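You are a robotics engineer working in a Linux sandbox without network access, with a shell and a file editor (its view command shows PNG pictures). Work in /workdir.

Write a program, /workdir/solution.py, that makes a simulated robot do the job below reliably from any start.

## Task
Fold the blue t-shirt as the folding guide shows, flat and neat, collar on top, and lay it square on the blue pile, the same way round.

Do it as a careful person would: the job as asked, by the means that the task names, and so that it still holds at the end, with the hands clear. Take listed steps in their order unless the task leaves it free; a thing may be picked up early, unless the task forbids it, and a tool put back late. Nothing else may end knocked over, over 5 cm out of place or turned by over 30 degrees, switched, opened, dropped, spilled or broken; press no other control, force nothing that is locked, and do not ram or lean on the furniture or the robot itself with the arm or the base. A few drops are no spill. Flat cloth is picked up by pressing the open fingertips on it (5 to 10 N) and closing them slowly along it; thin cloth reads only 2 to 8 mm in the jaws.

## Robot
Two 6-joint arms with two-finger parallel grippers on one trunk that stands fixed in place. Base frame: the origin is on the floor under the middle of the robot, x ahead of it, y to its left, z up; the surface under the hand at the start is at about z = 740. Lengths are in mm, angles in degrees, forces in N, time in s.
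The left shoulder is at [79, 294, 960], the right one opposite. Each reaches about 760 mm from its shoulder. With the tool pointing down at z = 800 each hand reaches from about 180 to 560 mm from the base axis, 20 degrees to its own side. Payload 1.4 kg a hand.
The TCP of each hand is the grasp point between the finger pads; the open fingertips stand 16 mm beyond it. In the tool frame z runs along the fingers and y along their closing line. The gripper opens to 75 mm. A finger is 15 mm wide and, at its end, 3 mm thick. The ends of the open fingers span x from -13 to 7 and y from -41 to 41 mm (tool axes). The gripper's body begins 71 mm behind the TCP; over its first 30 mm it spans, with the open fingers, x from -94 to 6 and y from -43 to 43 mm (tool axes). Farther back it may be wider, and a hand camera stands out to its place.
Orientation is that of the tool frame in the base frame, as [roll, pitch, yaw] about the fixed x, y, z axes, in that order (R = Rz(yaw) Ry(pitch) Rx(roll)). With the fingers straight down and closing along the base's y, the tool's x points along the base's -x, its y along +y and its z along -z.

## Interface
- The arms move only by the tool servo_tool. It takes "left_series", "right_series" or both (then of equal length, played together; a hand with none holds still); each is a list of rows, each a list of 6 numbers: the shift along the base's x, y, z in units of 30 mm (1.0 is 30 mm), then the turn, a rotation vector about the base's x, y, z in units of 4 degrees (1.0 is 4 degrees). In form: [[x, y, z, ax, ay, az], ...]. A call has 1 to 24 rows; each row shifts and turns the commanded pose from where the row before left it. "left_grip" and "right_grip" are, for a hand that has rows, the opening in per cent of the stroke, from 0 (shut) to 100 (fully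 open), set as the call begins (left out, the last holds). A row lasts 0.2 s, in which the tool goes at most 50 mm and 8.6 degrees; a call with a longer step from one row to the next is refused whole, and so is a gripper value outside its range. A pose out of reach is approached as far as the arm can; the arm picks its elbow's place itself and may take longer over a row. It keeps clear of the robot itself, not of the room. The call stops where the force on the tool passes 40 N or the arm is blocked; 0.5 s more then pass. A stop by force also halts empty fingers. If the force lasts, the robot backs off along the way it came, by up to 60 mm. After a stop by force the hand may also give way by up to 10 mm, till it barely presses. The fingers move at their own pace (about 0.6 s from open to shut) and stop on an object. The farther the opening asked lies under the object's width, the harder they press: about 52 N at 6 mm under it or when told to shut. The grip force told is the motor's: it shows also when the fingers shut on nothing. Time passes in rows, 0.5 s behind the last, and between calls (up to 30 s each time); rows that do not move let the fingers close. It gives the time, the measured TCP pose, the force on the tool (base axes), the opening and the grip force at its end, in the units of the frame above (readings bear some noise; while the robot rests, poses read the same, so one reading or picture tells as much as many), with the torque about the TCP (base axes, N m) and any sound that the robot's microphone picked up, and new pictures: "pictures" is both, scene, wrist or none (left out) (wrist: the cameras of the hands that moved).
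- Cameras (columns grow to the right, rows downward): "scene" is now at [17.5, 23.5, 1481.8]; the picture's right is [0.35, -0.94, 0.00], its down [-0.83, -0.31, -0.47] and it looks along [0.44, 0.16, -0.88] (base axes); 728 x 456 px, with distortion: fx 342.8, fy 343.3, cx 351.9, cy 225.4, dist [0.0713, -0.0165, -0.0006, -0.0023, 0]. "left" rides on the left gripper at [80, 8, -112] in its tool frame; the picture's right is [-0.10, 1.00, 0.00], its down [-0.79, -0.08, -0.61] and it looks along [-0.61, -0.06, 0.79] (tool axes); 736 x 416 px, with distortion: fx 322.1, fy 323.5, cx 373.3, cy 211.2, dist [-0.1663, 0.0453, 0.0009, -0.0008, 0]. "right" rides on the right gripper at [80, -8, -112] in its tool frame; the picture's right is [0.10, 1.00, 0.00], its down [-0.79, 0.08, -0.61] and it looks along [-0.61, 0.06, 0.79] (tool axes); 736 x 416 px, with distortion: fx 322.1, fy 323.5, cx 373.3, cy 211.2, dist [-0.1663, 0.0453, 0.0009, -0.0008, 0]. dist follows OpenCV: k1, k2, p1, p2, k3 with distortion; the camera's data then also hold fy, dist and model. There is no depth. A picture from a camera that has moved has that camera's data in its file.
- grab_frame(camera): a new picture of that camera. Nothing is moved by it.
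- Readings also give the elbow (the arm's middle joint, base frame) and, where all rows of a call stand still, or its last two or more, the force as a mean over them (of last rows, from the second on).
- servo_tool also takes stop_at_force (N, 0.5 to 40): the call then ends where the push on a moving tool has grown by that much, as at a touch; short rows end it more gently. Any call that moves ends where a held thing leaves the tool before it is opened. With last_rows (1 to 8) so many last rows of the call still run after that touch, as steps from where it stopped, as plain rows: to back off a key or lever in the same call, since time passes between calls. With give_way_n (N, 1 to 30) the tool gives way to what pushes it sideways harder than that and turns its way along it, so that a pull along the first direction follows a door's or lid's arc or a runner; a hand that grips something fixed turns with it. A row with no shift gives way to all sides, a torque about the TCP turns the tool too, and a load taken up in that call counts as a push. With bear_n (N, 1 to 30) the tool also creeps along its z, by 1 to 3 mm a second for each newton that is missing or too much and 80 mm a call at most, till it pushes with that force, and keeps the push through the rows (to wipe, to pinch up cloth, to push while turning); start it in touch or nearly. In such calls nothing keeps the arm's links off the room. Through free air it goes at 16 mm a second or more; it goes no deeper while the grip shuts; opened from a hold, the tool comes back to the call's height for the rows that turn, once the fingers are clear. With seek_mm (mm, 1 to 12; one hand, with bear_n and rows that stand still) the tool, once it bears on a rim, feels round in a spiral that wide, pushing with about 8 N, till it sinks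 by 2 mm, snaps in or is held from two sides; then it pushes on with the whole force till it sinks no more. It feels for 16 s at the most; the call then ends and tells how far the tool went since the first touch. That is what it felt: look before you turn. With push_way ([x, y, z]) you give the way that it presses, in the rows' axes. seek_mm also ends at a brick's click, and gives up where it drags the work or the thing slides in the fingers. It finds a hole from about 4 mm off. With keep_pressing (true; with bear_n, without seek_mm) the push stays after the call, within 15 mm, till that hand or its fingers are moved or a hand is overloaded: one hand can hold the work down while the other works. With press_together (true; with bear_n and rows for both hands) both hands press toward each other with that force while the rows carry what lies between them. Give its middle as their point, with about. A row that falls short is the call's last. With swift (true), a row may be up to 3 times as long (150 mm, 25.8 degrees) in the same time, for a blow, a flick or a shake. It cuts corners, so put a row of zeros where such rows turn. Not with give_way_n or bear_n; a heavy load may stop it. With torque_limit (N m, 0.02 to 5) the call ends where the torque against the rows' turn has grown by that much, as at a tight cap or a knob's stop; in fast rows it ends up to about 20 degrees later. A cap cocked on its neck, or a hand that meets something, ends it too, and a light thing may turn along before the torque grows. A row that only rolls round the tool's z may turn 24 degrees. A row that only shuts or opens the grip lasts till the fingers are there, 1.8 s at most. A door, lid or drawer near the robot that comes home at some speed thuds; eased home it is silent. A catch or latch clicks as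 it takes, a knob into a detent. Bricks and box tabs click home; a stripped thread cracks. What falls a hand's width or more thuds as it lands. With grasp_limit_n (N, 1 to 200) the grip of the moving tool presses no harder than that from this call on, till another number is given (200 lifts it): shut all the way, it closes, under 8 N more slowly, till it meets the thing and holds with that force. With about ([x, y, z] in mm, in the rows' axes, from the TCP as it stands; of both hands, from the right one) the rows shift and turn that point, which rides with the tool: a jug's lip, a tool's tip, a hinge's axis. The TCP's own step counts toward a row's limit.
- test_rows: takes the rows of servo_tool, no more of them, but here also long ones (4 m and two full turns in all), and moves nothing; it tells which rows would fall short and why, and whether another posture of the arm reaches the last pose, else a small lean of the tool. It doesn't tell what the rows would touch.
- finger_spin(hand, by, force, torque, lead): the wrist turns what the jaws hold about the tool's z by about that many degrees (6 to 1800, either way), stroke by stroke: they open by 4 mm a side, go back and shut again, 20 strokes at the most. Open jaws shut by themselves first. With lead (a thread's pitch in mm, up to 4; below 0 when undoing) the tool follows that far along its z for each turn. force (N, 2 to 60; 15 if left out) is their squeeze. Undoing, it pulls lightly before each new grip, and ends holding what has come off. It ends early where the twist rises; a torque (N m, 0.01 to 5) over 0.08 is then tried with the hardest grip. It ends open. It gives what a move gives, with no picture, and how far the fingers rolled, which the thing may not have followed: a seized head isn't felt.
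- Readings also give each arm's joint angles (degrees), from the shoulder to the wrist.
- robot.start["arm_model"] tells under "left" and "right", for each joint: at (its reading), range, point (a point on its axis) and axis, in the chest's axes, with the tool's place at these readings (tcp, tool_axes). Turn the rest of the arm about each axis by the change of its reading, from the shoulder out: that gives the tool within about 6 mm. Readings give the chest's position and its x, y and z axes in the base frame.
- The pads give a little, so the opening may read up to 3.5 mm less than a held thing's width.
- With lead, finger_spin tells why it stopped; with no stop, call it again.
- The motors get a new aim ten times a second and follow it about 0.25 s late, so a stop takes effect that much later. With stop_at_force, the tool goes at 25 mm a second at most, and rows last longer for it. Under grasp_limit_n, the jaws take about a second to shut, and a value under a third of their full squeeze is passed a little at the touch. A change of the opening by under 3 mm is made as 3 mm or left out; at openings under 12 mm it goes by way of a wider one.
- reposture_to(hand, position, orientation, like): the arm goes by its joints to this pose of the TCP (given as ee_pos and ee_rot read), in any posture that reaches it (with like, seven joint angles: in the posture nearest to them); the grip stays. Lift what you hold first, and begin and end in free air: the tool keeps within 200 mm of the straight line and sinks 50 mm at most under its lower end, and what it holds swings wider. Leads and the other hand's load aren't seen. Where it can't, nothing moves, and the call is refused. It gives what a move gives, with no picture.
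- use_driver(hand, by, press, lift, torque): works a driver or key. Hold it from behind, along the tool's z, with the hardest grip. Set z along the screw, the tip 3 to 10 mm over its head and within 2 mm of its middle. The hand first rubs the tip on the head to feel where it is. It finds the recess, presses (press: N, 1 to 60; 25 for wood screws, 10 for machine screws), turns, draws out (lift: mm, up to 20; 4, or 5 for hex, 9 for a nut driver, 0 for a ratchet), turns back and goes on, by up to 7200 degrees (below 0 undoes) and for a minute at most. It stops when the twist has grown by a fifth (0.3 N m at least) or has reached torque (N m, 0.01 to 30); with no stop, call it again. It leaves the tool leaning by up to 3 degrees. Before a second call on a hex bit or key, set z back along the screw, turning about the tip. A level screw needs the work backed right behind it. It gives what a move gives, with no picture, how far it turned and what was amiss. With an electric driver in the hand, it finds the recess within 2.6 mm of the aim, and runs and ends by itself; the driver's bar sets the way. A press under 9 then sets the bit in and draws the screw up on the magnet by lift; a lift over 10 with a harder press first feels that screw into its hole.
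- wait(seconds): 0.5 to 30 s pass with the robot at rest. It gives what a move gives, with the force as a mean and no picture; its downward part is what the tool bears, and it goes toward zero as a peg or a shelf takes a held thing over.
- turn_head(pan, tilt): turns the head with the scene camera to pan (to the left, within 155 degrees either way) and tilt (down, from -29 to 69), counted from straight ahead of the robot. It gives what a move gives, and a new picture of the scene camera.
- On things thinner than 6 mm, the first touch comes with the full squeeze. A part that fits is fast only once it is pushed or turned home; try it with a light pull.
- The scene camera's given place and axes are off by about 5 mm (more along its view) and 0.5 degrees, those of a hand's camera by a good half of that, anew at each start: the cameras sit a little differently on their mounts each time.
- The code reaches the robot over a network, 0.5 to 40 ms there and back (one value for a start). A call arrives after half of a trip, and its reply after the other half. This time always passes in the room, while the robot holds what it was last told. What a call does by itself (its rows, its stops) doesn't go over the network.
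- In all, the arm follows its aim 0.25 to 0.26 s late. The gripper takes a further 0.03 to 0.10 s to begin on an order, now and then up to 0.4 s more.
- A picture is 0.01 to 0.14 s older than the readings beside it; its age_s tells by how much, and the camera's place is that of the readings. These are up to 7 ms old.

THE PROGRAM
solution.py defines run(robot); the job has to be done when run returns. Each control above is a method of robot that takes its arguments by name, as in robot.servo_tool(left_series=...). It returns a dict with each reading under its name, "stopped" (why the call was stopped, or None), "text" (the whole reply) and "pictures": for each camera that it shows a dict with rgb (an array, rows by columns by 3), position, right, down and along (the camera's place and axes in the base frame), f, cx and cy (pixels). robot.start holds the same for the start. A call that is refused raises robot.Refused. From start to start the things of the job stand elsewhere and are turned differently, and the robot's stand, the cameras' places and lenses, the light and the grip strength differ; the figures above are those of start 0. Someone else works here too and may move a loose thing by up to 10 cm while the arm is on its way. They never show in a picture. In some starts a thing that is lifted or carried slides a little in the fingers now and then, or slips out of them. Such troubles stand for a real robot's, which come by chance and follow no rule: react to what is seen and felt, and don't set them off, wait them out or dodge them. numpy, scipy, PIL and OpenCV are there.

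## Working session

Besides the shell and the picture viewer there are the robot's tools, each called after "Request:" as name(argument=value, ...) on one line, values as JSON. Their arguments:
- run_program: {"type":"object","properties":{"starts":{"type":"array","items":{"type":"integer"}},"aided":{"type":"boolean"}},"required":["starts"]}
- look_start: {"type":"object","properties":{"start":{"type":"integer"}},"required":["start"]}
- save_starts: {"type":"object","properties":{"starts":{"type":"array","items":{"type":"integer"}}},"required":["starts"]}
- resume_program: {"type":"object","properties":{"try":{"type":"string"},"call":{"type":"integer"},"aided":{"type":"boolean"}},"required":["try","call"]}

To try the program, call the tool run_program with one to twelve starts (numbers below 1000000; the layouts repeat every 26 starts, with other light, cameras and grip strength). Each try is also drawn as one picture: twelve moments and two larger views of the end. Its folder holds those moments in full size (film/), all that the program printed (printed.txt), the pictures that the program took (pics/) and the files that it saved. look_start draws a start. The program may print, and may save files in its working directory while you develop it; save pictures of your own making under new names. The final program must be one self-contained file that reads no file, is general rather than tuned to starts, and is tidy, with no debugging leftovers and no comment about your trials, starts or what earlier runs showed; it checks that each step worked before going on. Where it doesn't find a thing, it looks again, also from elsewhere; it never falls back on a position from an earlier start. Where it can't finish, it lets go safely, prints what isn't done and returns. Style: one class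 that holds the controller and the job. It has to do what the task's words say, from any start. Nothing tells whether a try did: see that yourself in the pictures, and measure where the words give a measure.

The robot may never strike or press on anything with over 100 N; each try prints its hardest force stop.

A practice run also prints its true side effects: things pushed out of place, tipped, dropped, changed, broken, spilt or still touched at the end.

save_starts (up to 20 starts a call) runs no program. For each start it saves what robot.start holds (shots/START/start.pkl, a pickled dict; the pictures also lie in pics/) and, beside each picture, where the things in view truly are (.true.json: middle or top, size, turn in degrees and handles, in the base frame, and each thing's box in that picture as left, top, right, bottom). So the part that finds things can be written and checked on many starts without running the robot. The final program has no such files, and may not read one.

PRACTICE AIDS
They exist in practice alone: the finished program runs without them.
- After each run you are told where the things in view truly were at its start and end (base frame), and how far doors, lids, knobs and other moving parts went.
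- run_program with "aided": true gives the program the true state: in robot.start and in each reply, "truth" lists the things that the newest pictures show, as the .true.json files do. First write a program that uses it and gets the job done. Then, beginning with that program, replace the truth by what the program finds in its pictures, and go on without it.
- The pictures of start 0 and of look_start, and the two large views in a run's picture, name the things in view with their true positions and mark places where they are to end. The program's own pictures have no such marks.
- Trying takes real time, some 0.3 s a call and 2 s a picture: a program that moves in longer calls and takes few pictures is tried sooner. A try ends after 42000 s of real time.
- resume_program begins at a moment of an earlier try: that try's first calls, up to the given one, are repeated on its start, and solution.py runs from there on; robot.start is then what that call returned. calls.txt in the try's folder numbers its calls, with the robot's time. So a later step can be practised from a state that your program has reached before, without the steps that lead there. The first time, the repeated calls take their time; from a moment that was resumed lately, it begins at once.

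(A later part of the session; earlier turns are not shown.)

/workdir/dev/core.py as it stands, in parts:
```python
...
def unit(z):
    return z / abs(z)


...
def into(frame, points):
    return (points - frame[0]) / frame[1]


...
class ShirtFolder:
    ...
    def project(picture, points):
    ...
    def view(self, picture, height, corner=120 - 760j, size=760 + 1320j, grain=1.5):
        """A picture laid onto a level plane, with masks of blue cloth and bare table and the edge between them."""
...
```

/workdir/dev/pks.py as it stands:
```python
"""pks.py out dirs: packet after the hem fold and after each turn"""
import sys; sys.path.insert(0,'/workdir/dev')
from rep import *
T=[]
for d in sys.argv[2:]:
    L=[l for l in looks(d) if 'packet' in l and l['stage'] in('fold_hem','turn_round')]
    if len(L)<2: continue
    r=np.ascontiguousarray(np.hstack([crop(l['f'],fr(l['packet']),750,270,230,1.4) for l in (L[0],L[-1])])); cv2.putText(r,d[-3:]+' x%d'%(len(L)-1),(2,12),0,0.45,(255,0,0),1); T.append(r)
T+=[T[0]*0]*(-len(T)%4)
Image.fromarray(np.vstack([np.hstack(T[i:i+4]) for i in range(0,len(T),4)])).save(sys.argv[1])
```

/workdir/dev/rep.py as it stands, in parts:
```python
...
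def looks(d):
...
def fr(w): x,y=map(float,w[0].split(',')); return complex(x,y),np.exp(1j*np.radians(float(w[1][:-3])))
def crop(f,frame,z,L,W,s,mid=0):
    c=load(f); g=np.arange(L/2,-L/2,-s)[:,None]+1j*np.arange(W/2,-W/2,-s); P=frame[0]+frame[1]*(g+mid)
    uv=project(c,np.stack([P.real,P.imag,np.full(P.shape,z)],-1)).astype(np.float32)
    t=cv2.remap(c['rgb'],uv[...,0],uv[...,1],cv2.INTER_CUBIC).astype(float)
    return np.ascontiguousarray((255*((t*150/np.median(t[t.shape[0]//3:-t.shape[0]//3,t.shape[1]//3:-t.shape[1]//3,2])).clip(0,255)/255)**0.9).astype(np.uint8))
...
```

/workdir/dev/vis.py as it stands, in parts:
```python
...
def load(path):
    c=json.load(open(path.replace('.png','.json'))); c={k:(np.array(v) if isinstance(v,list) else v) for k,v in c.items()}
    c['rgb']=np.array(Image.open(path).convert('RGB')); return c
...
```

View /tmp/l.png

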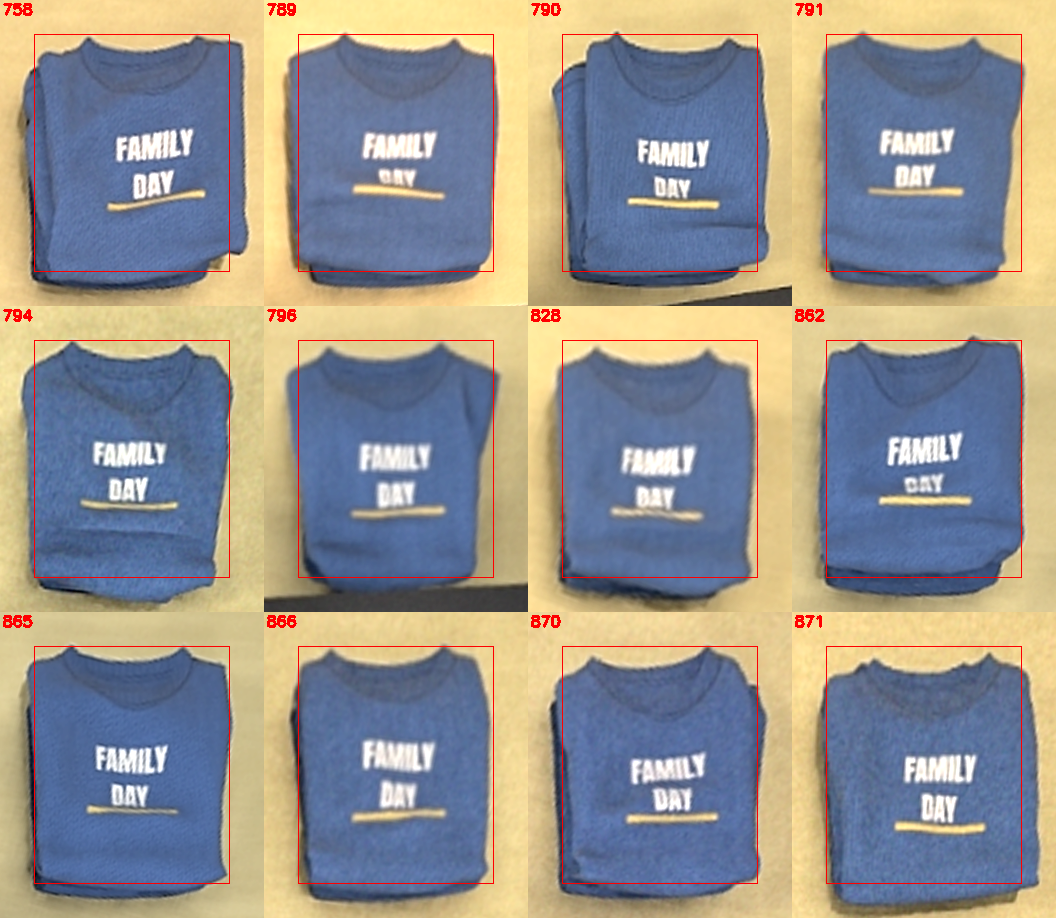

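```bash
cd /workdir/dev && grep -n -i "stop" ../runs/075_start796/log.txt | cut -c1-260 | head; grep -n STAGE ../runs/075_start796/log.txt; python3 score.py ../runs/074_*; cat rl.py | head -30
```

```text
260:162 push r t 219.2 [ 302.3 -258.1  761.4] off [ -11.8   88.6 -124.2] F [-5.1, 4.9, 19.1] cop -33 w 74.5 stopped in row 18 (right hand): the force on the tool passed its limit at 44 N (the readings are from after th 
6:STAGE draw_near call 3 real 7
7:STAGE fold_corner call 3 real 7
26:STAGE fold_sleeve call 17 real 191
51:STAGE fold_corner call 36 real 388
52:STAGE fold_corner call 36 real 388
88:STAGE fold_sleeve call 63 real 634
110:STAGE fold_corner call 79 real 851
111:STAGE fold_hem call 79 real 851
168:STAGE turn_round call 110 real 1453
176:STAGE shift_pile call 116 real 1758
188:STAGE lay_on_pile call 125 real 1796
252:STAGE shift_pile call 155 real 2701
074_start758 161 211x178 y  -4 rot   1 far   0 near -16 L  -2 R   2 neck  -4 worst 16 top 839
074_start780 153 231x185 y   0 rot   0 far   6 near   1 L   3 R   4 neck   7 worst  7 top 839
074_start781 151 unseen
074_start791 133 237x182 y   3 rot  -3 far   4 near  10 L   1 R   3 neck   4 worst 12 top 847
074_start794 152 226x179 y   1 rot   0 far  -3 near   5 L  15 R  10 neck   9 worst 15 top 849
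074_start805 149 222x186 y   3 rot  -1 far   2 near  -8 L   2 R   0 neck  -4 worst  8 top 838
074_start828 193 201x166 y   2 rot   6 far -11 near  -5 L   6 R -10 neck   0 worst 23 top 845
074_start858 145 222x184 y   3 rot   0 far   4 near  -7 L   5 R  -3 neck   4 worst  7 top 834
074_start859 135 unseen
074_start861 125 218x175 y   2 rot   2 far  -5 near  -3 L   2 R  -7 neck   0 worst  9 top 837
074_start862 144 227x182 y   2 rot   0 far  12 near -13 L   1 R   0 neck   4 worst 13 top 836
074_start866 162 218x163 y   0 rot   7 far -17 near  15 L   0 R   2 neck   0 worst 21 top 835
"""rl.py dirs: true corners in the top slab's frame, held and released, and the hands' lags"""
import sys,numpy as np,ast,re
def cs(l,P0=None):
    a,b=l.split(' look ')[1].split(' PILE '); t=ast.literal_eval(a); P=ast.literal_eval(b) or P0
    if not t or not P: return None,P
    o=complex(*P[0][0]); h=np.exp(1j*np.radians(P[0][1]+90))
    C=np.array([(complex(*c[:2])-o)/h for c in t['corners']]); C=C[np.argsort(np.angle(C-C.mean()))]
    return np.r_[C,(complex(*t['neck'][:2])-o)/h],P
f=lambda C:' '.join('%4d,%4d'%(c.real,c.imag) for c in C)
B=[]
for d in [a for a in sys.argv[1:] if a!='-a']:
    T=open(d+'/log.txt').read()
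    if 'STAGE lay_on_pile' not in T: continue
    T=T.split('STAGE lay_on_pile')[1].split('STAGE')[0].split('\n')
    PP=[p for p in(ast.literal_eval(l.split(' PILE ')[1]) for l in T if ' PILE ' in l) if p]
    if not PP: continue
    P=PP[0]; o=complex(*P[0][0]); h=np.exp(1j*np.radians(P[0][1]+90)); H={}; c=None; rows=[]
    for l in T:
        w=l.split()
        if len(w)>2 and w[1].startswith('lay_on_pile'):
            p,e=[np.array(x.split(),float) for x in re.findall(r'\[(.*?)\]',l)[:2]]; q=(complex(*p[:2])-o)/h; H[w[2]]='%4d,%3d (%2d,%3d)'%(q.real,q.imag,e[0],e[1])
        elif len(w)>2 and w[1]=='park': H={}
        elif ' look ' in l: c,_=cs(l,P)
        elif 'MISS' in l: rows.append(' '.join([d[-3:],'x%d'%o.real,l.split('MISS')[1].replace('.','').replace('  ',' ').ljust(15),'|',f(c) if c is not None else '','|',*H.values()]))
    print('\n'.join(rows if '-a' in sys.argv else rows[-1:]))
    if c is not None: B.append(c)
X=np.array(B); print(f(X.mean(0)),' sd ',f(X.real.std(0)+1j*X.imag.std(0)))
```

```bash
cd /workdir/dev && sed -n 250,275p ../runs/075_start796/log.txt | cut -c1-420; python3 rl.py ../runs/075_*; python3 pks.py /tmp/a.png ../runs/075_*
```

```text
155 look {'centre': [277.0, -178.0, 817.0], 'corners': [[180.0, -112.0, 827.0], [181.0, -245.0, 831.0], [373.0, -289.0, 810.0], [390.0, -90.0, 807.0]], 'top_z': 843.0, 'own_corners': [[348.0, -142.0, 807.0], [357.0, -221.0, 808.0], [357.0, -139.0, 815.0], [315.0, -228.0, 812.0]], 'neck': [397.0, -181.0, 804.0]} PILE [([300.0, -182.0], -94.0), ([303.0, -190.0], -93.0), ([312.0, -187.0], -90.0)]
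pile 317,-188 -1deg True
STAGE shift_pile call 155 real 2701
plan 345,-462 10deg goal 340,-467 10deg
156 push r t 210.7 [306.2 -39.4 872.2] off [-1.8  1.6 -3.5] F [-2.2, -3.0, 0.7] cop - w 74.8  
157 push r t 212.3 [305.9 -38.9 760.8] off [-2.1  2.1 -2.9] F [-1.0, -1.1, 1.4] cop - w 74.8  
158 touch r t 213.1 [305.6 -39.2 758.1] off [-2.4  1.8 -2.7] F [-0.3, 0.3, 1.1] cop - w 74.8  
159 touch r t 213.8 [305.4 -39.4 754. ] off [-2.6  1.6 -3.8] F [-0.5, -0.1, 1.3] cop - w 74.8  
160 touch r t 214.5 [305.3 -39.4 752.2] off [-2.7  1.6 -2.7] F [-2.5, -1.8, 4.3] cop -26 w 74.8  
161 touch r t 215.2 [305.5 -40.  751.8] off [-2.5  1.  -1.2] F [-2.3, -1.2, 5.9] cop -37 w 74.6  
162 push r t 219.2 [ 302.3 -258.1  761.4] off [ -11.8   88.6 -124.2] F [-5.1, 4.9, 19.1] cop -33 w 74.5 stopped in row 18 (right hand): the force on the tool passed its limit at 44 N (the readings are from after th 
FELT [ 0.   0.  -3.8] False
163 park r t 223.7 [ 195.7 -605.7  947.9] off [-4.3 -5.7 -2.1] F [0.9, -0.3, 0.9] cop - w 71.8  
164 look {'centre': [292.0, -369.0, 817.0], 'corners': [[183.0, -322.0, 826.0], [210.0, -454.0, 831.0], [409.0, -459.0, 810.0], [388.0, -261.0, 807.0]], 'top_z': 842.0, 'own_corners': [[356.0, -320.0, 807.0], [379.0, -397.0, 808.0], [364.0, -316.0, 815.0], [339.0, -411.0, 812.0]], 'neck': [412.0, -349.0, 804.0]} PILE [([315.0, -369.0], -83.0), ([319.0, -364.0], -82.0), ([326.0, -360.0], -79.0)]
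pile 325,-376 8deg True
plan 339,-470 8deg goal 340,-467 10deg
165 push r t 227.5 [ 297.1 -217.   874. ] off [-4.1 -3.6 -1.7] F [0.8, -0.2, 0.3] cop - w 74.8  
166 push r t 229.2 [ 297.5 -216.3  761.9] off [-3.7 -2.9 -1.8] F [-0.4, 0.0, 1.2] cop - w 74.8  
167 touch r t 229.9 [ 297.  -217.3  758.5] off [-4.2 -3.9 -2.2] F [-0.3, 0.7, 1.1] cop - w 74.8  
168 touch r t 230.7 [ 296.7 -217.6  755.9] off [-4.5 -4.2 -1.9] F [-0.6, 0.7, 2.4] cop - w 74.8  
169 touch r t 231.4 [ 297.2 -217.7  755.4] off [-4.  -4.3  0.2] F [-1.9, 5.1, 9.2] cop -32 w 74.6  
170 push r t 235.7 [ 317.6 -357.3  882.5] off [-4.4 -4.4 -3.2] F [0.3, -0.1, -1.6] cop - w 74.8  
FELT [ 0.   0.  -0.2] True
171 park r t 239.6 [ 196.  -605.8  947.9] off [-4.  -5.8 -2.1] F [-1.2, 1.9, -1.0] cop - w 74.8  
172 look {'centre': [308.0, -476.0, 817.0], 'corners': [[204.0, -418.0, 826.0], [217.0, -552.0, 831.0], [414.0, -578.0, 810.0], [414.0, -378.0, 807.0]], 'top_z': 842.0, 'own_corners': [[377.0, -434.0, 807.0], [391.0, -513.0, 808.0], [385.0, -431.0, 815.0], [349.0, -523.0, 812.0]], 'neck': [429.0, -469.0, 804.0]} PILE [([330.0, -479.0], -89.0), ([335.0, -477.0], -88.0), ([341.0, -473.0], -85.0)]
pile 340,-487 3deg True
758 x395  [-3 -5 2]      | -100,-101   99,-105   83,  86 -121,  75   98, -18 |
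789 x331  [-3 2 -3]      | -109, -74   94, -95  101, 101  -93, 102  108,  -8 |
790 x318  [-3 0 -2]      | -106, -97   96, -95   64, 100 -106,  74   99, -15 |
791 x388  [-0 0 -3]      | -109, -76   91, -95  102,  96 -101,  92  108,   5 |
794 x374  [-3 5 -1]      | -126, -72   94, -77   92,  91 -120,  88   99,   1 |
796 x300  [-6 3 3]       | -114, -71   80,-101   83,  98 -124,  61   96,   7 |
828 x487  [-9 4 -1]      | -124, -78   86, -84   86,  97 -115,  86   94,   5 |
862 x397  [ 0 -3 3]      |  -94, -82  102, -85   92,  91  -98,  97  103,   2 |
865 x368  [-1 1 -1]      | -111, -83   96, -89   99,  92 -106,  84  103,   1 |
866 x407  [-4 1 2]       | -110, -77   92, -77   94,  83 -113,  84   95,   2 |
870 x394  [-7 -8 6]      | -110, -87  101, -64   74,  94 -112,  77   92,   7 |
871 x413  [-10 -11  3]   | -114,-110   85,-100   75,  87 -128,  72   90, -11 |
-110, -84   93, -89   87,  93 -112,  83   99,  -1  sd     8,  12    6,  11   11,   5   10,  11    5,   8
```

View /tmp/a.png

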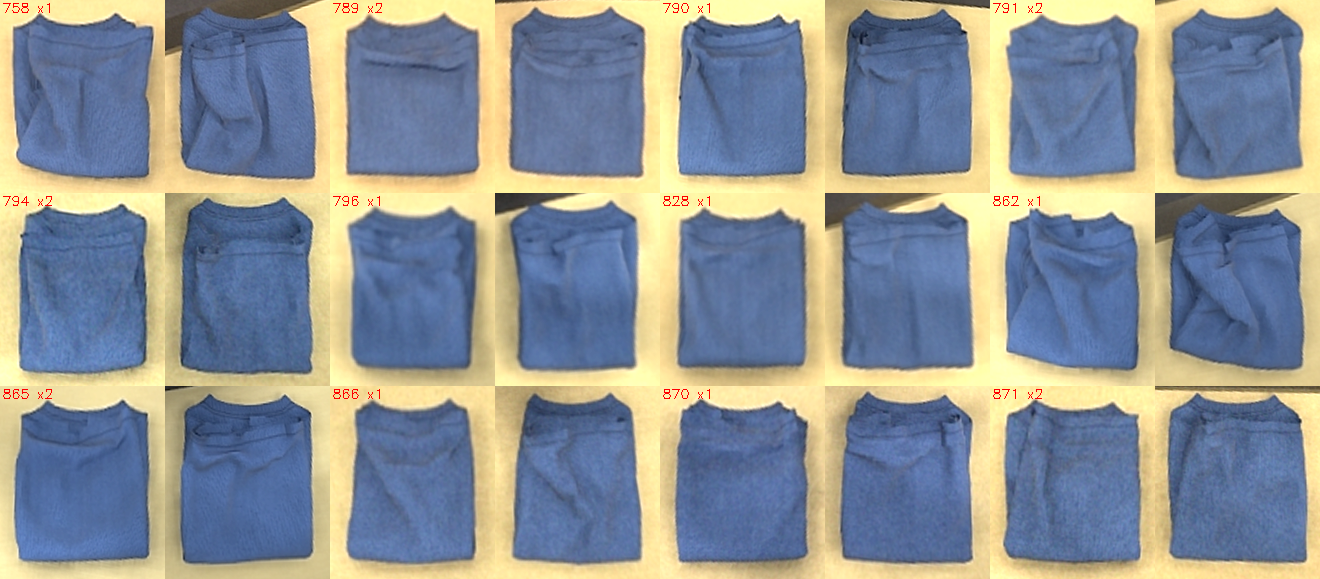

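```bash
cd /workdir/dev && cat pu.py; python3 pu.py ../runs/075_start871 ../runs/075_start796 ../runs/075_start828 ../runs/075_start758| cut -c1-250; ls ../runs/075_start796/film ../runs/075_start796/pics | tail -42 | tr '\n' ' '; sed -n 160,164p ../runs/075_start796/calls.txt | cut -c1-300
```

```text
import sys
for d in sys.argv[1:]:
    last=None; plan=None; o=[]
    for l in open(d+'/log.txt'):
        w=l.replace('deg','').split()
        if w[0]=='plan': plan=w[1:3]; o.append('%s %s >(%s %s)'%(*last,*plan))
        if w[0]=='pile':
            last=w[1:3]
            if plan: o[-1]+=' %s %s'%tuple(last); plan=None
        if w[0]=='STAGE' and w[1]=='lay_on_pile': break
    if o and int(o[0].split(',')[0])>400: print(d[-12:],' | '.join(o[:3]))
075_start871 478,-494 7 >(393,-204 7) 437,-211 -11 | 437,-211 -11 >(440,-196 -10) | 437,-211 -11 >(398,-397 -1) 392,-401 -5
075_start828 468,-432 -36 >(459,-180 17) 494,-174 13
075_start758 458,-335 26 >(404,-196 3) 402,-200 6
125_left.json 125_left.png 125_right.json 125_right.png 125_scene.json 125_scene.png 126_left.json 126_left.png 126_right.json 126_right.png 126_scene.json 126_scene.png 128_scene.json 128_scene.png 135_scene.json 135_scene.png 145_scene.json 145_scene.png 146_scene.json 146_scene.png 147_left.json 147_left.png 147_right.json 147_right.png 166_scene.json 166_scene.png 168_scene.json 168_scene.png 170_scene.json 170_scene.png 172_scene.json 172_scene.png 177_scene.json 177_scene.png 178_scene.json 178_scene.png 188_scene.json 188_scene.png 197_scene.json 197_scene.png 198_right.json 198_right.png 160 214.5 s servo_tool
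161 215.2 s servo_tool
162 219.2 s servo_tool
163 223.7 s servo_tool
164 223.7 s grab_frame
```

View /workdir/runs/075_start796/film.png

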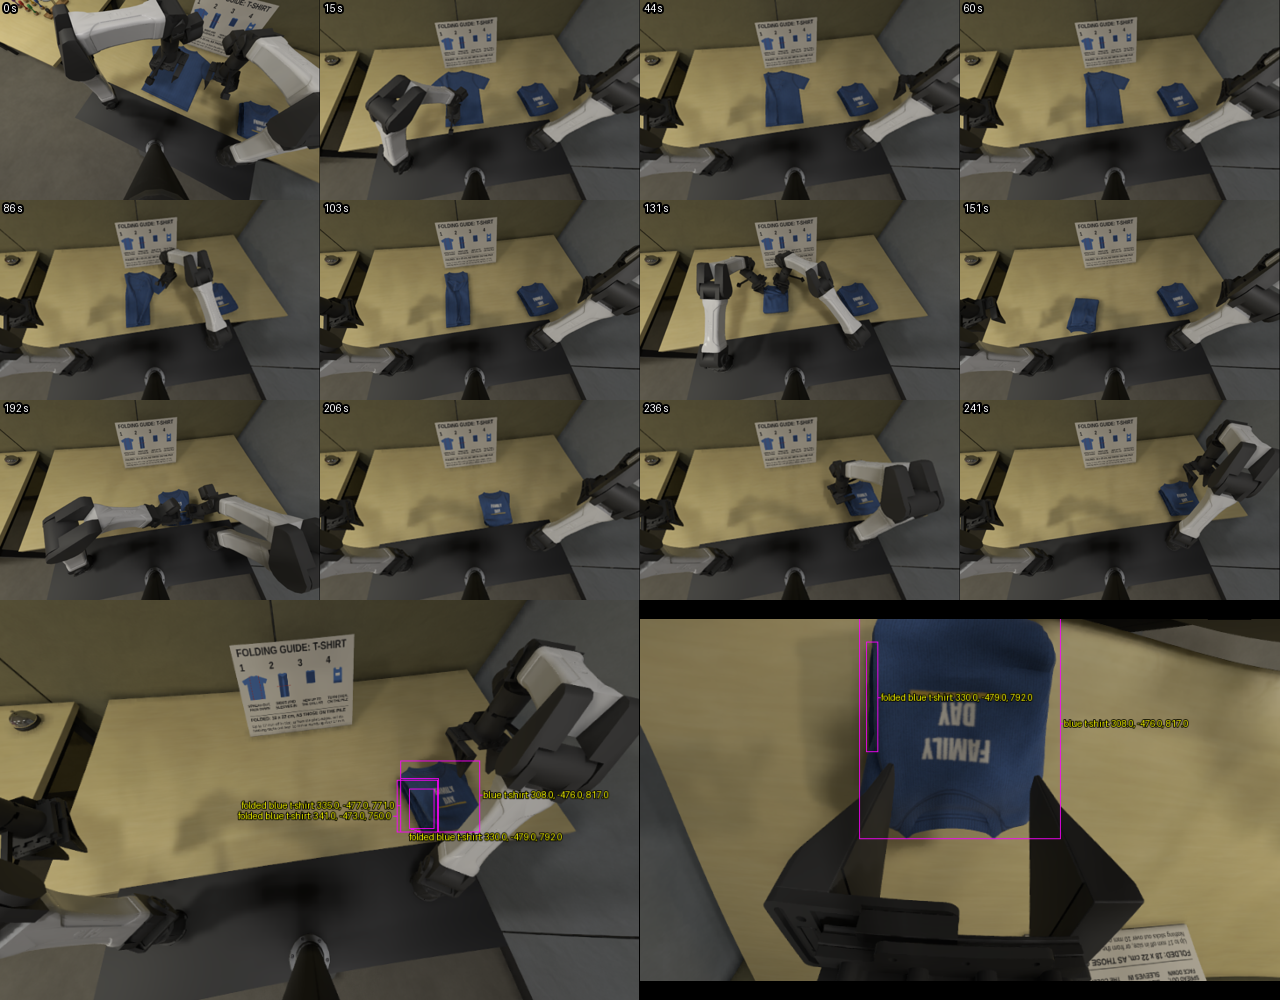

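```bash
cd /workdir/dev && cat p4.py | head -80; grep -n "fold_hem" ../runs/075_start758/log.txt | cut -c1-170; ls ../runs/075_start758/pics | grep png | tr '\n' ' '
```

```text
def run(robot):
    b=Dev(robot); b.run(); b.note('UPPERMOST',np.round(b.uppermost[0]),round(np.angle(b.uppermost[1],deg=True)))
    if b.pile_height>PILE_HEIGHT: inspect(b)
97:STAGE fold_hem call 69 real 776
140:92 fold_hem.carry l t 113.1 [486.9 152.7 788.4] off [ 4.8 -0.8  1.5] F [-5.2, -0.1, 0.8] cop - w 3.0  
141:92 fold_hem.carry r t 113.1 [492.   -8.8 786.9] off [1.5 5.5 0.2] F [-0.8, 1.4, 1.4] cop - w 3.3  
142:93 fold_hem.stay l t 114.0 [483.8 154.1 788.5] off [1.7 0.6 1.6] F [-4.9, 0.9, -0.3] cop - w 23.8  
143:93 fold_hem.stay r t 114.0 [490.3 -10.8 784.5] off [-0.2  3.5 -2.2] F [-3.4, -2.2, -0.2] cop - w 24.1  
144:94 fold_hem.carry l t 115.0 [499.6 158.3 786.4] off [-1.2  3.1 -0.6] F [4.9, -0.2, -0.5] cop - w 23.8  
145:94 fold_hem.carry r t 115.0 [508.3 -13.1 781.5] off [-1.   0.5 -5. ] F [6.3, 1.8, 0.3] cop - w 24.1  
000_left.png 000_right.png 000_scene.png 002_scene.png 003_scene.png 004_left.png 021_scene.png 022_left.png 033_scene.png 041_scene.png 042_right.png 059_scene.png 060_right.png 073_scene.png 081_scene.png 082_left.png 082_right.png 102_scene.png 107_left.png 107_right.png 107_scene.png 108_left.png 108_right.png 108_scene.png 109_left.png 109_right.png 109_scene.png 111_scene.png 126_scene.png 135_scene.png 136_scene.png 137_left.png 137_right.png 154_scene.png 156_scene.png 158_scene.png 160_scene.png 162_scene.png 164_scene.png 166_scene.png 170_scene.png 171_scene.png 177_scene.png 178_right.png 
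```

```bash
cd /workdir/dev && cat > hm.py <<'E'
import sys,glob,re,os
from PIL import Image
import numpy as np
rows=[]
for d in sys.argv[1:]:
    ns=sorted(int(os.path.basename(f)[:3]) for f in glob.glob(d+'/pics/*_left.png'))
    n=[k for k in ns if k>0 and os.path.exists(d+'/pics/%03d_scene.png'%k) and k+1 in ns][0]
    s=Image.open(d+'/pics/%03d_scene.png'%n).crop((200,130,440,310)).resize((400,300),Image.LANCZOS)
    l,r=[Image.open(d+'/pics/%03d_%s.png'%(n,h)).resize((531,300)) for h in('left','right')]
    rows.append(np.hstack([np.array(x.convert('RGB')) for x in (s,l,r)]))
Image.fromarray(np.vstack(rows)).save('/tmp/a.png')
E
python3 hm.py ../runs/075_start758 ../runs/075_start862 ../runs/075_start794 ../runs/075_start796
```

```text
(no output)
```

View /tmp/a.png

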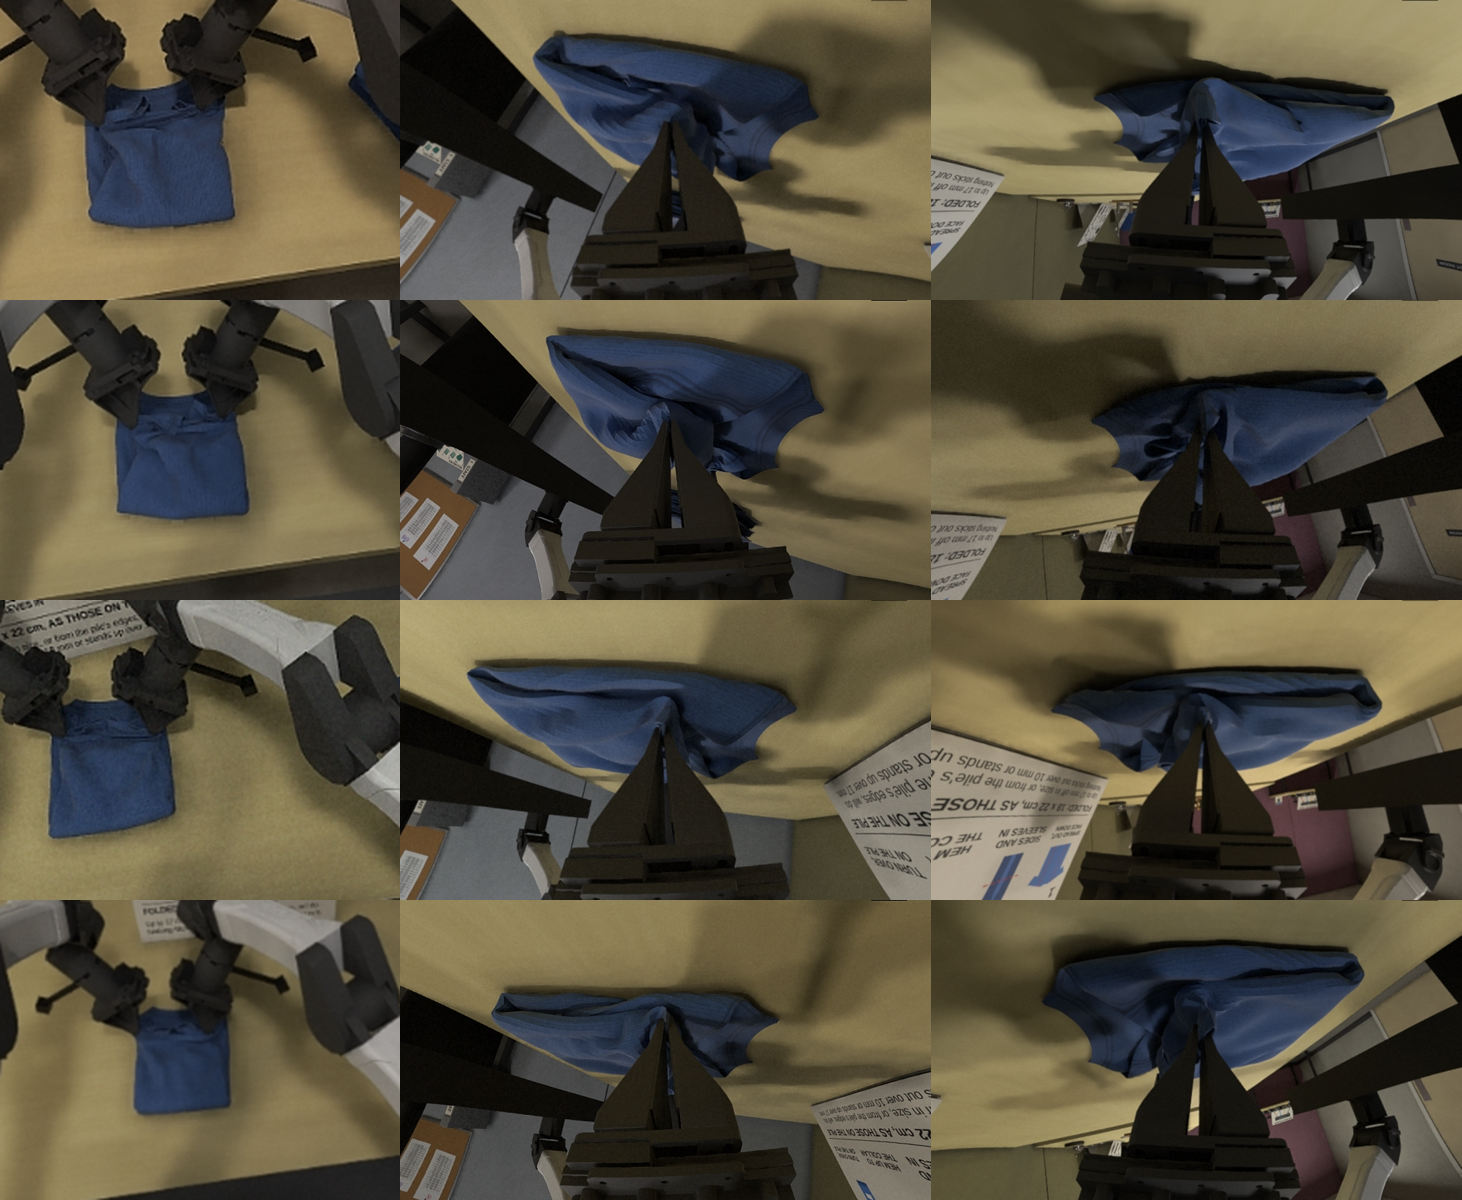

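```bash
cd /workdir/dev && cat rep.py | head -60; sed -n 1,140p dev.py 2>/dev/null | head -150; cat mk.sh
```

```text
"""rep.py out rundirs: strip, packet, spun packet, laid, end (top views) and the last wrist picture"""
import sys,os,glob,re; sys.path.insert(0,'/workdir/dev')
from vis import *
def looks(d):
    fs=[f for f in sorted(glob.glob(d+'/pics/*_scene.png')) if not glob.glob(f[:-9]+'[lr]*.png') and '000_' not in f]
    calls=[l.split()[-1] for l in open(d+'/calls.txt') if l.split()[-1] in('grab_frame','turn_head')]
    calls=calls[len(calls)-len(fs):]
    fs=[f for f,c in zip(fs,calls) if c=='grab_frame']
    out=[]; st=None; fs=fs[-sum(l.startswith('pile ') for l in open(d+'/log.txt')):]
    for l in open(d+'/log.txt'):
        w=l.split()
        if w[0]=='STAGE': st=w[1]
        elif w[0]=='pile': out.append(dict(stage=st,f=fs[len(out)] if len(out)<len(fs) else None,pile=w[1:3]))
        elif w[0] in('shirt','packet') and out: out[-1][w[0]]=w[1:4]
    return out
def fr(w): x,y=map(float,w[0].split(',')); return complex(x,y),np.exp(1j*np.radians(float(w[1][:-3])))
def crop(f,frame,z,L,W,s,mid=0):
    c=load(f); g=np.arange(L/2,-L/2,-s)[:,None]+1j*np.arange(W/2,-W/2,-s); P=frame[0]+frame[1]*(g+mid)
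    uv=project(c,np.stack([P.real,P.imag,np.full(P.shape,z)],-1)).astype(np.float32)
    t=cv2.remap(c['rgb'],uv[...,0],uv[...,1],cv2.INTER_CUBIC).astype(float)
    return np.ascontiguousarray((255*((t*150/np.median(t[t.shape[0]//3:-t.shape[0]//3,t.shape[1]//3:-t.shape[1]//3,2])).clip(0,255)/255)**0.9).astype(np.uint8))
def box(t,L,W,s):
    h,w=t.shape[:2]; cv2.rectangle(t,(int(w/2-W/2/s),int(h/2-L/2/s)),(int(w/2+W/2/s),int(h/2+L/2/s)),(255,0,0),1); return t
if __name__=='__main__':
    rows=[]; H=300
    for d in sys.argv[2:]:
        L=looks(d); r=[]
        def last(f):
            x=[l for l in L if f(l)]; return x[-1] if x else None
        l=last(lambda l:'shirt' in l); r.append(crop(l['f'],fr(l['shirt']),743,510,306,1.7,220) if l else np.zeros((H,180,3),np.uint8))
        for st in('fold_hem','lay_on_pile'):
            l=last(lambda l:'packet' in l and l['stage']==st); r.append(box(crop(l['f'],fr(l['packet']),750,300,250,1),220,180,1) if l else np.zeros((H,250,3),np.uint8))
        l=last(lambda l:'packet' not in l and l['stage']=='lay_on_pile')
        r.append(box(crop(l['f'],fr(L[L.index(l)-1]['pile']),815,300,250,1),225,185,1) if l else np.zeros((H,250,3),np.uint8))
        f=sorted(glob.glob(d+'/pics/*_[lr]*.png'))[-1]; t=np.array(Image.open(f).convert('RGB').rotate(180))[116:,168:568].astype(float)
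        r.append((255*(t/255*1.3)**0.75).clip(0,255).astype(np.uint8))
        r=np.ascontiguousarray(np.hstack([x[:H] for x in r])); cv2.putText(r,d.split('runs/')[-1],(2,14),0,0.5,(255,0,0),2); rows.append(r)
    Image.fromarray(np.vstack(rows)).save(sys.argv[1])
cd /workdir/dev; cat core.py acts.py devtail.py "$@" > ../solution.py
```

```bash
cd /workdir/dev && cat devtail.py; cat vis.py | head -30; cat ../runs/075_start758/pics/107_left.json; sed -n 125,141p ../runs/075_start758/log.txt | cut -c1-200
```

```text
import os, sys, time, pickle
ARM={'left': {'at': [30.26, 14.54, 0.0, 94.37, 71.42, 90.22, 29.86], 'range': [[-148.0, 173.0], [-88.0, 118.0], [0.0, 0.0], [2.0, 175.0], [-88.0, 88.0], [2.0, 178.0], [-118.0, 118.0]], 'point': [[60.0, 300.0, -40.9], [77.3, 289.9, 0.0], [77.3, 289.9, 0.0], [134.5, 256.5, 255.5], [351.5, 129.9, 232.9], [385.3, 110.2, 158.7], [351.0, 130.3, 123.6]], 'axis': [[0.0, 0.0, -1.0], [0.504, 0.8637, 0.0], [0.0, 0.0, 0.0], [0.504, 0.8637, 0.0], [0.504, 0.8637, 0.0], [0.8637, -0.504, -0.0057], [0.003, -0.0062, 1.0]], 'slides': [False, False, False, False, False, False, False], 'tcp': [306.6, 131.5, -7.2], 'tool_axes': [[-1.0, 0.0071, 0.003], [0.0071, 1.0, 0.0062], [-0.003, 0.0062, -1.0]]}, 'right': {'at': [16.27, 13.65, 0.0, 95.47, 70.62, 89.68, 15.95], 'range': [[-148.0, 173.0], [-88.0, 118.0], [0.0, 0.0], [2.0, 175.0], [-88.0, 88.0], [2.0, 178.0], [-118.0, 118.0]], 'point': [[60.0, -300.0, -40.9], [79.2, -294.4, 0.0], [79.2, -294.4, 0.0], [139.0, -276.9, 256.5], [380.1, -206.5, 233.0], [418.3, -195.4, 159.2], [380.5, -206.2, 123.7]], 'axis': [[0.0, 0.0, 1.0], [-0.2802, 0.9599, 0.0], [0.0, 0.0, 0.0], [-0.2802, 0.9599, 0.0], [-0.2802, 0.9599, 0.0], [-0.9599, -0.2802, -0.0046], [0.0029, 0.0066, -1.0]], 'slides': [False, False, False, False,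 False, False, False], 'tcp': [336.9, -205.6, -7.4], 'tool_axes': [[-1.0, -0.0056, -0.0029], [-0.0057, 1.0, 0.0066], [0.0029, 0.0066, -1.0]]}}
class Dev(ShirtFolder):
    shots={'fold_hem.carry':'both','fold_hem.stay':'both'}
    def __init__(s,robot):
        robot.start.setdefault('arm_model',ARM); robot.start.setdefault('chest position',[0,0,960])
        super().__init__(robot); s.T0=time.time(); s.f=open('log.txt','w'); s.n=0
        s.start=int(os.getcwd().split('start')[-1].split('_')[0]) if 'start' in os.getcwd() else -1; s.v=s.start//26; s.k=int(os.path.basename(os.getcwd())[:3]) if os.path.basename(os.getcwd())[:3].isdigit() else 0
        class P:
            Refused=robot.Refused
            def __getattr__(_,name):
                def call(**a):
                    r=getattr(robot,name)(**a); s.n+=1
                    if name=='grab_frame' and r.get('truth'):
                        T=r['truth']; t=[x for x in T if x['name']=='blue t-shirt']
                        s.note(s.n,'look',{k:v for k,v in (t[0] if t else {}).items() if k in('centre','top_z','corners','own_corners','neck')},'PILE',[(x['centre'][:2],x['yaw']) for x in T if x['name'].startswith('folded')])
                    return r
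                return call
        s.robot=P()
        for name in ('draw_near','fold_corner','fold_sleeve','fold_hem','turn_round','shift_pile','lay_on_pile'):
            def wrap(*a,name=name,f=getattr(s,name)):
                s.note('STAGE',name,'call',s.n,'real %.0f'%(time.time()-s.T0))
                pickle.dump({k:getattr(s,k) for k in ('offset','aim','shirt','packet','pile','home','pile_height','halves','uppermost')},open('state_%03d.pkl'%s.n,'wb'))
                return f(*a)
            setattr(s,name,wrap)
    def note(s,*a): print(*a,file=s.f,flush=True)
    def profile(s,side):
        r=s.rim(side); return [int(r.imag[abs(r.real-u)<3].max(initial=0)) for u in (10,50,100,150,200,250,300,350,400)]
    def fr(s,f): return '%d,%d %.0fdeg'%(f[0].real,f[0].imag,np.angle(f[1],deg=True)) if f else None
    def look(s,*a): r=super().look(*a); s.note('pile',s.fr(s.pile),r); return r
    def find_shirt(s):
        r=super().find_shirt(); s.note('shirt',s.fr(s.shirt),round(r,2),s.shirt and (s.profile(1),s.profile(-1))); return r
    def see_packet(s,h): super().see_packet(h); s.note('packet',s.fr(s.packet.frame),np.round(s.packet.size))
    def collar_miss(s,b): r=super().collar_miss(b); s.note('pile',s.fr(s.pile),'MISS',np.round(r)); return r
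    def probe(s,half,length):
        for a,l in s.probes:
            way=s.laying(length,-72,a,l); s.carry(half,way); s.note('PROBE',a,l); s.collar_miss(); s.carry(half,way[-2::-1])
    probes=()
    def put_pile_back(s):
        if s.side_view and s.pile_height>PILE_HEIGHT:
            s.side_view=False; h=-1j*s.pile[1]; g=s.easy('left',out_of(s.pile,160j),52,h,45*h)
            s.move({'left':s.swing('left',g)},opening=75,pictures='wrist'); s.park(['left'])
        super().put_pile_back()
    side_view=False
    def push(s,p): r=super().push(p); s.note('FELT',s.offset['right'].round(1),r); return r
    def pat(s):
        for x in (-85,-40):
            P=s.abreast(62,[(out_of(s.pile,x),s.pile[1],h,10) for h in (140,84)])
            if s.move({h:s.swing(h,P[h][0])+P[h][1:] for h in HANDS},opening=40) and s.touch(HANDS): s.stay(HANDS,8)
            s.move({h:P[h][:1] for h in HANDS})
        s.park(); s.note('PATTED'); s.look()
    def plan_push(s,g,gap): r=super().plan_push(g,gap); s.note('plan',s.fr(r[1]),'goal',s.fr(g)); return r
    def locate(s,h,*a):
        r=super().locate(h,*a); s.note('locate',h,r[0],round(r[1],2),'offset',s.offset[h].round(1)); return r
    def move(s,paths,**k):
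        tag=sys._getframe(1).f_code.co_name
        if tag in('stay','press','carry'): tag=sys._getframe(2).f_code.co_name+'.'+tag
        if tag in s.shots: k['pictures']=s.shots[tag]
        ok=super().move(paths,**k); r=s.state
        for h in paths:
            p,R=s.measured(h)
            s.note(s.n,tag,h[0],'t',r['time_s'],p.round(1),'off',(p-paths[h][-1][0]).round(1),'F',r[h+'_ft_force'],'cop',s.cop(h),'w',r[h+'_gripper_width'],(r['stopped'] or '')[:110],r.get('sound') or '')
        for l in r['text'].split('\n'):
            if 'short' in l: s.note('   !',l)
        return ok
    def cop(s,h):
        p,R=s.measured(h); F=np.array(s.state[h+'_ft_force']); T=1000*np.array(s.state[h+'_wrist_torque'])-np.cross(16*R[:,2],F)
        return round(float((R.T@T)[0]/(R.T@F)[2])) if F[2]>4 else '-'
def inspect(b):
    Q=b.pile
    for back in (10,40,70):
        g=pose(out_of(Q,-back+0j),215,Q[1],(back-50)/2*Q[1])
        if b.solve('right',[g]) is not None: break
    b.move({'right':b.swing('right',g)},opening=75,pictures='wrist')
def restore(b,f):
    d=pickle.load(open('/workdir/runs/'+f,'rb'))
    for k,v in d.items(): setattr(b,k,v)
    b.n=int(f[-7:-4])
import numpy as np, cv2, json
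from PIL import Image
def load(path):
    c=json.load(open(path.replace('.png','.json'))); c={k:(np.array(v) if isinstance(v,list) else v) for k,v in c.items()}
    c['rgb']=np.array(Image.open(path).convert('RGB')); return c
def project(c,P):
    d=np.asarray(P,float)-c['position']; z=d@c['along']; x=d@c['right']/z; y=d@c['down']/z
    k1,k2,p1,p2,k3=c['dist']; r2=x*x+y*y; g=1+k1*r2+k2*r2**2+k3*r2**3
    xd=x*g+2*p1*x*y+p2*(r2+2*x*x); yd=y*g+p1*(r2+2*y*y)+2*p2*x*y
    uv=np.stack([c['f']*xd+c['cx'],c['fy']*yd+c['cy']],-1); uv[(z<=0)|(r2>3.0)]=-1e4
    return uv
def top(c,z=742,x0=100,x1=850,y0=-700,y1=500,s=1.0):
    X,Y=np.meshgrid(np.arange(x1,x0,-s),np.arange(y1,y0,-s),indexing='ij')
    uv=project(c,np.stack([X,Y,np.full(X.shape,z)],-1)).astype(np.float32)
    return cv2.remap(c['rgb'],uv[...,0],uv[...,1],cv2.INTER_CUBIC)
def grid(im,x1,y1,s=1.0,step=50):
    im=im.copy(); h,w=im.shape[:2]; ov=im.copy()
    for x in range(-1000,1500,step):
        r=int(round((x1-x)/s))
        if 0<=r<h:
            cv2.line(ov,(0,r),(w,r),(255,255,255),1)
            if x%100==0: cv2.putText(im,str(x),(2,r-2),0,0.4,(255,255,0),1); cv2.putText(ov,str(x),(2,r-2),0,0.4,(255,255,0),1)
    for y in range(-1000,1500,step):
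        q=int(round((y1-y)/s))
        if 0<=q<w:
            cv2.line(ov,(q,0),(q,h),(255,255,255),1)
            if y%100==0: cv2.putText(im,str(y),(q+2,12),0,0.4,(255,255,0),1); cv2.putText(ov,str(y),(q+2,12),0,0.4,(255,255,0),1)
    return cv2.addWeighted(im,0.8,ov,0.2,0)
{"position": [503.5, 257.5, 845.0], "right": [0.9608, -0.1141, -0.253], "down": [0.1994, -0.3502, 0.9152], "along": [-0.1931, -0.9297, -0.3137], "f": 322.1, "cx": 373.3, "cy": 211.2, "fy": 323.5, "dist": [-0.1663, 0.0453, 0.0009, -0.0008, 0], "model": "radial", "age_s": 0.056}84 carry_taut.carry r t 105.2 [236.9  -9.3 947.9] off [-1.1  4.5 -5. ] F [0.5, -0.3, -1.6] cop - w 3.3  
85 carry_taut.carry l t 105.9 [230.4 124.9 955. ] off [-1.1 -0.8  2.1] F [-0.3, -1.7, -0.5] cop - w 3.0  
85 carry_taut.carry r t 105.9 [237.5 -12.1 949.6] off [-0.7  4.7 -3.3] F [-0.9, 0.0, -0.4] cop - w 3.3  
86 carry_taut.carry l t 106.6 [230.6 127.5 954.3] off [-0.8 -1.2  1.4] F [0.3, -2.1, 1.4] cop - w 3.0  
86 carry_taut.carry r t 106.6 [238.2 -14.4 950.3] off [-0.1  5.4 -2.6] F [-0.3, 2.7, 0.7] cop - w 3.3  
87 look {'centre': [357.0, 61.0, 795.0], 'corners': [[237.0, 128.0, 930.0], [217.0, -37.0, 944.0], [531.0, -14.0, 748.0], [527.0, 156.0, 750.0]], 'top_z': 954.0, 'own_corners': [[222.0, 26.0, 944.0], 
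pile 459,-338 26deg True
88 carry_taut.carry l t 109.6 [463.4 144.4 858.8] off [1.6 1.1 0.6] F [-4.3, -0.1, -1.0] cop - w 3.0  
88 carry_taut.carry r t 109.6 [471.   -3.9 855.9] off [-0.2  1.4 -2.3] F [-4.6, -2.4, -0.8] cop - w 3.3  
89 carry_taut.carry l t 110.3 [464.  146.9 858.9] off [2.4 0.6 0.7] F [0.4, -0.3, -0.3] cop - w 3.0  
89 carry_taut.carry r t 110.3 [471.9  -5.8 854.7] off [ 0.5  2.5 -3.5] F [0.5, 0.5, 0.4] cop - w 3.3  
90 carry_taut.carry l t 111.0 [463.2 148.5 858.3] off [ 1.8 -0.8  0.1] F [3.1, -1.7, 0.0] cop - w 3.0  
90 carry_taut.carry r t 111.0 [472.9  -7.4 854.7] off [ 1.3  3.9 -3.5] F [2.1, 2.2, 0.5] cop - w 3.3  
91 carry_taut.carry l t 111.8 [462.8 151.1 858.5] off [ 1.6 -1.2  0.3] F [3.1, -3.0, -0.1] cop - w 3.0  
91 carry_taut.carry r t 111.8 [472.4  -9.1 854.1] off [ 0.6  5.1 -4.1] F [4.4, 4.1, 1.1] cop - w 3.3  
92 fold_hem.carry l t 113.1 [486.9 152.7 788.4] off [ 4.8 -0.8  1.5] F [-5.2, -0.1, 0.8] cop - w 3.0  
92 fold_hem.carry r t 113.1 [492.   -8.8 786.9] off [1.5 5.5 0.2] F [-0.8, 1.4, 1.4] cop - w 3.3  
```

```bash
cd /workdir/dev && cat > hm.py <<'E'
import sys,glob,re,os
from rep import *
from core import ShirtFolder as S, into, unit, disc
s=S.__new__(S)
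def tip(c,side):
    A=np.array([[-0.10*side,0.995,0],[-0.79,-0.08*side,-0.61],[-0.61,-0.06*side,0.79]]).T
    R=np.array([c['right'],c['down'],c['along']]).T@np.linalg.inv(A)
    return c['position']+R@(np.array([0,0,16])-[80,8*side,-112])
T=[]
for d in sys.argv[1:]:
    ns=sorted(int(os.path.basename(f)[:3]) for f in glob.glob(d+'/pics/*_left.png'))
    n=[k for k in ns if k>0 and os.path.exists(d+'/pics/%03d_scene.png'%k) and k+1 in ns][0]
    txt=open(d+'/log.txt').read().split('fold_hem.carry l')[0]
    off={h:np.array(re.findall(r'locate %s .*offset \[(.*?)\]'%h,txt)[-1].split(),float) for h in('left','right')}
    C={h:load(d+'/pics/%03d_%s.png'%(n,h)) for h in off}
    for h in C: C[h]['position']=C[h]['position']-off[h]
    P={h:tip(C[h],sd) for h,sd in(('left',1),('right',-1))}
    l,r=[complex(*P[h][:2]) for h in P]; hd=-1j*unit(l-r); row=[]; out=[]
    for h,sd,o in(('left',1,l),('right',-1,r)):
        g=np.arange(90,-170,-1.3)[:,None]+1j*np.arange(70,-70,-1.3); Q=o+hd*g
        uv=project(C[h],np.stack([Q.real,Q.imag,np.full(Q.shape,745)],-1)).astype(np.float32)
        t=cv2.remap(C[h]['rgb'],uv[...,0],uv[...,1],cv2.INTER_CUBIC); t=np.ascontiguousarray((255*(t/255*1.2).clip(0,1)**0.8).astype(np.uint8)); cv2.circle(t,(54,69),2,(255,0,0),-1)
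        v=s.view(C[h],5,o-150-150j,300+300j); e=into((o,hd),v.edge); e=e[(abs(e.imag)<55)]
        f=lambda a,b:np.percentile(sd*e.imag[(e.real>a)&(e.real<b)],75) if ((e.real>a)&(e.real<b)).any() else np.nan
        out.append([f(-30,20),f(-90,-40)]); row.append(t)
    L=looks(d); lk=[x for x in L if 'packet' in x and x['stage']=='fold_hem'][-1]
    t=np.ascontiguousarray(np.hstack(row+[crop(lk['f'],fr(lk['packet']),750,260,250,1.3)])); cv2.putText(t,d[-3:],(2,14),0,0.5,(255,0,0),2); T.append(t)
    out=np.array(out); print(d[-3:],'span %d'%abs(l-r),'z',[round(P[h][2]-740) for h in P],out.round().tolist(),'shift',((out[0]-out[1])/2).round())
T+=[T[0]*0]*(-len(T)%3)
Image.fromarray(np.vstack([np.hstack(T[i:i+3]) for i in range(0,len(T),3)])).save('/tmp/a.png')
E
python3 hm.py ../runs/075_*
```

```text
758 span 153 z [33, 35] [[44.0, 46.0], [nan, nan]] shift [nan nan]
789 span 145 z [35, 36] [[32.0, 26.0], [35.0, 31.0]] shift [-2. -3.]
790 span 149 z [33, 35] [[27.0, 30.0], [nan, nan]] shift [nan nan]
791 span 141 z [35, 36] [[25.0, 21.0], [32.0, 36.0]] shift [-4. -8.]
794 span 127 z [38, 37] [[18.0, 18.0], [19.0, nan]] shift [-1. nan]
796 span 103 z [37, 38] [[-4.0, -25.0], [39.0, 37.0]] shift [-22. -31.]
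828 span 128 z [34, 38] [[27.0, 25.0], [32.0, 38.0]] shift [-2. -7.]
862 span 144 z [35, 35] [[46.0, 48.0], [nan, nan]] shift [nan nan]
865 span 140 z [37, 40] [[24.0, 22.0], [nan, nan]] shift [nan nan]
866 span 137 z [38, 36] [[nan, 8.0], [12.0, 12.0]] shift [nan -2.]
870 span 136 z [34, 37] [[9.0, 4.0], [nan, nan]] shift [nan nan]
871 span 137 z [35, 36] [[54.0, nan], [nan, nan]] shift [nan nan]
```

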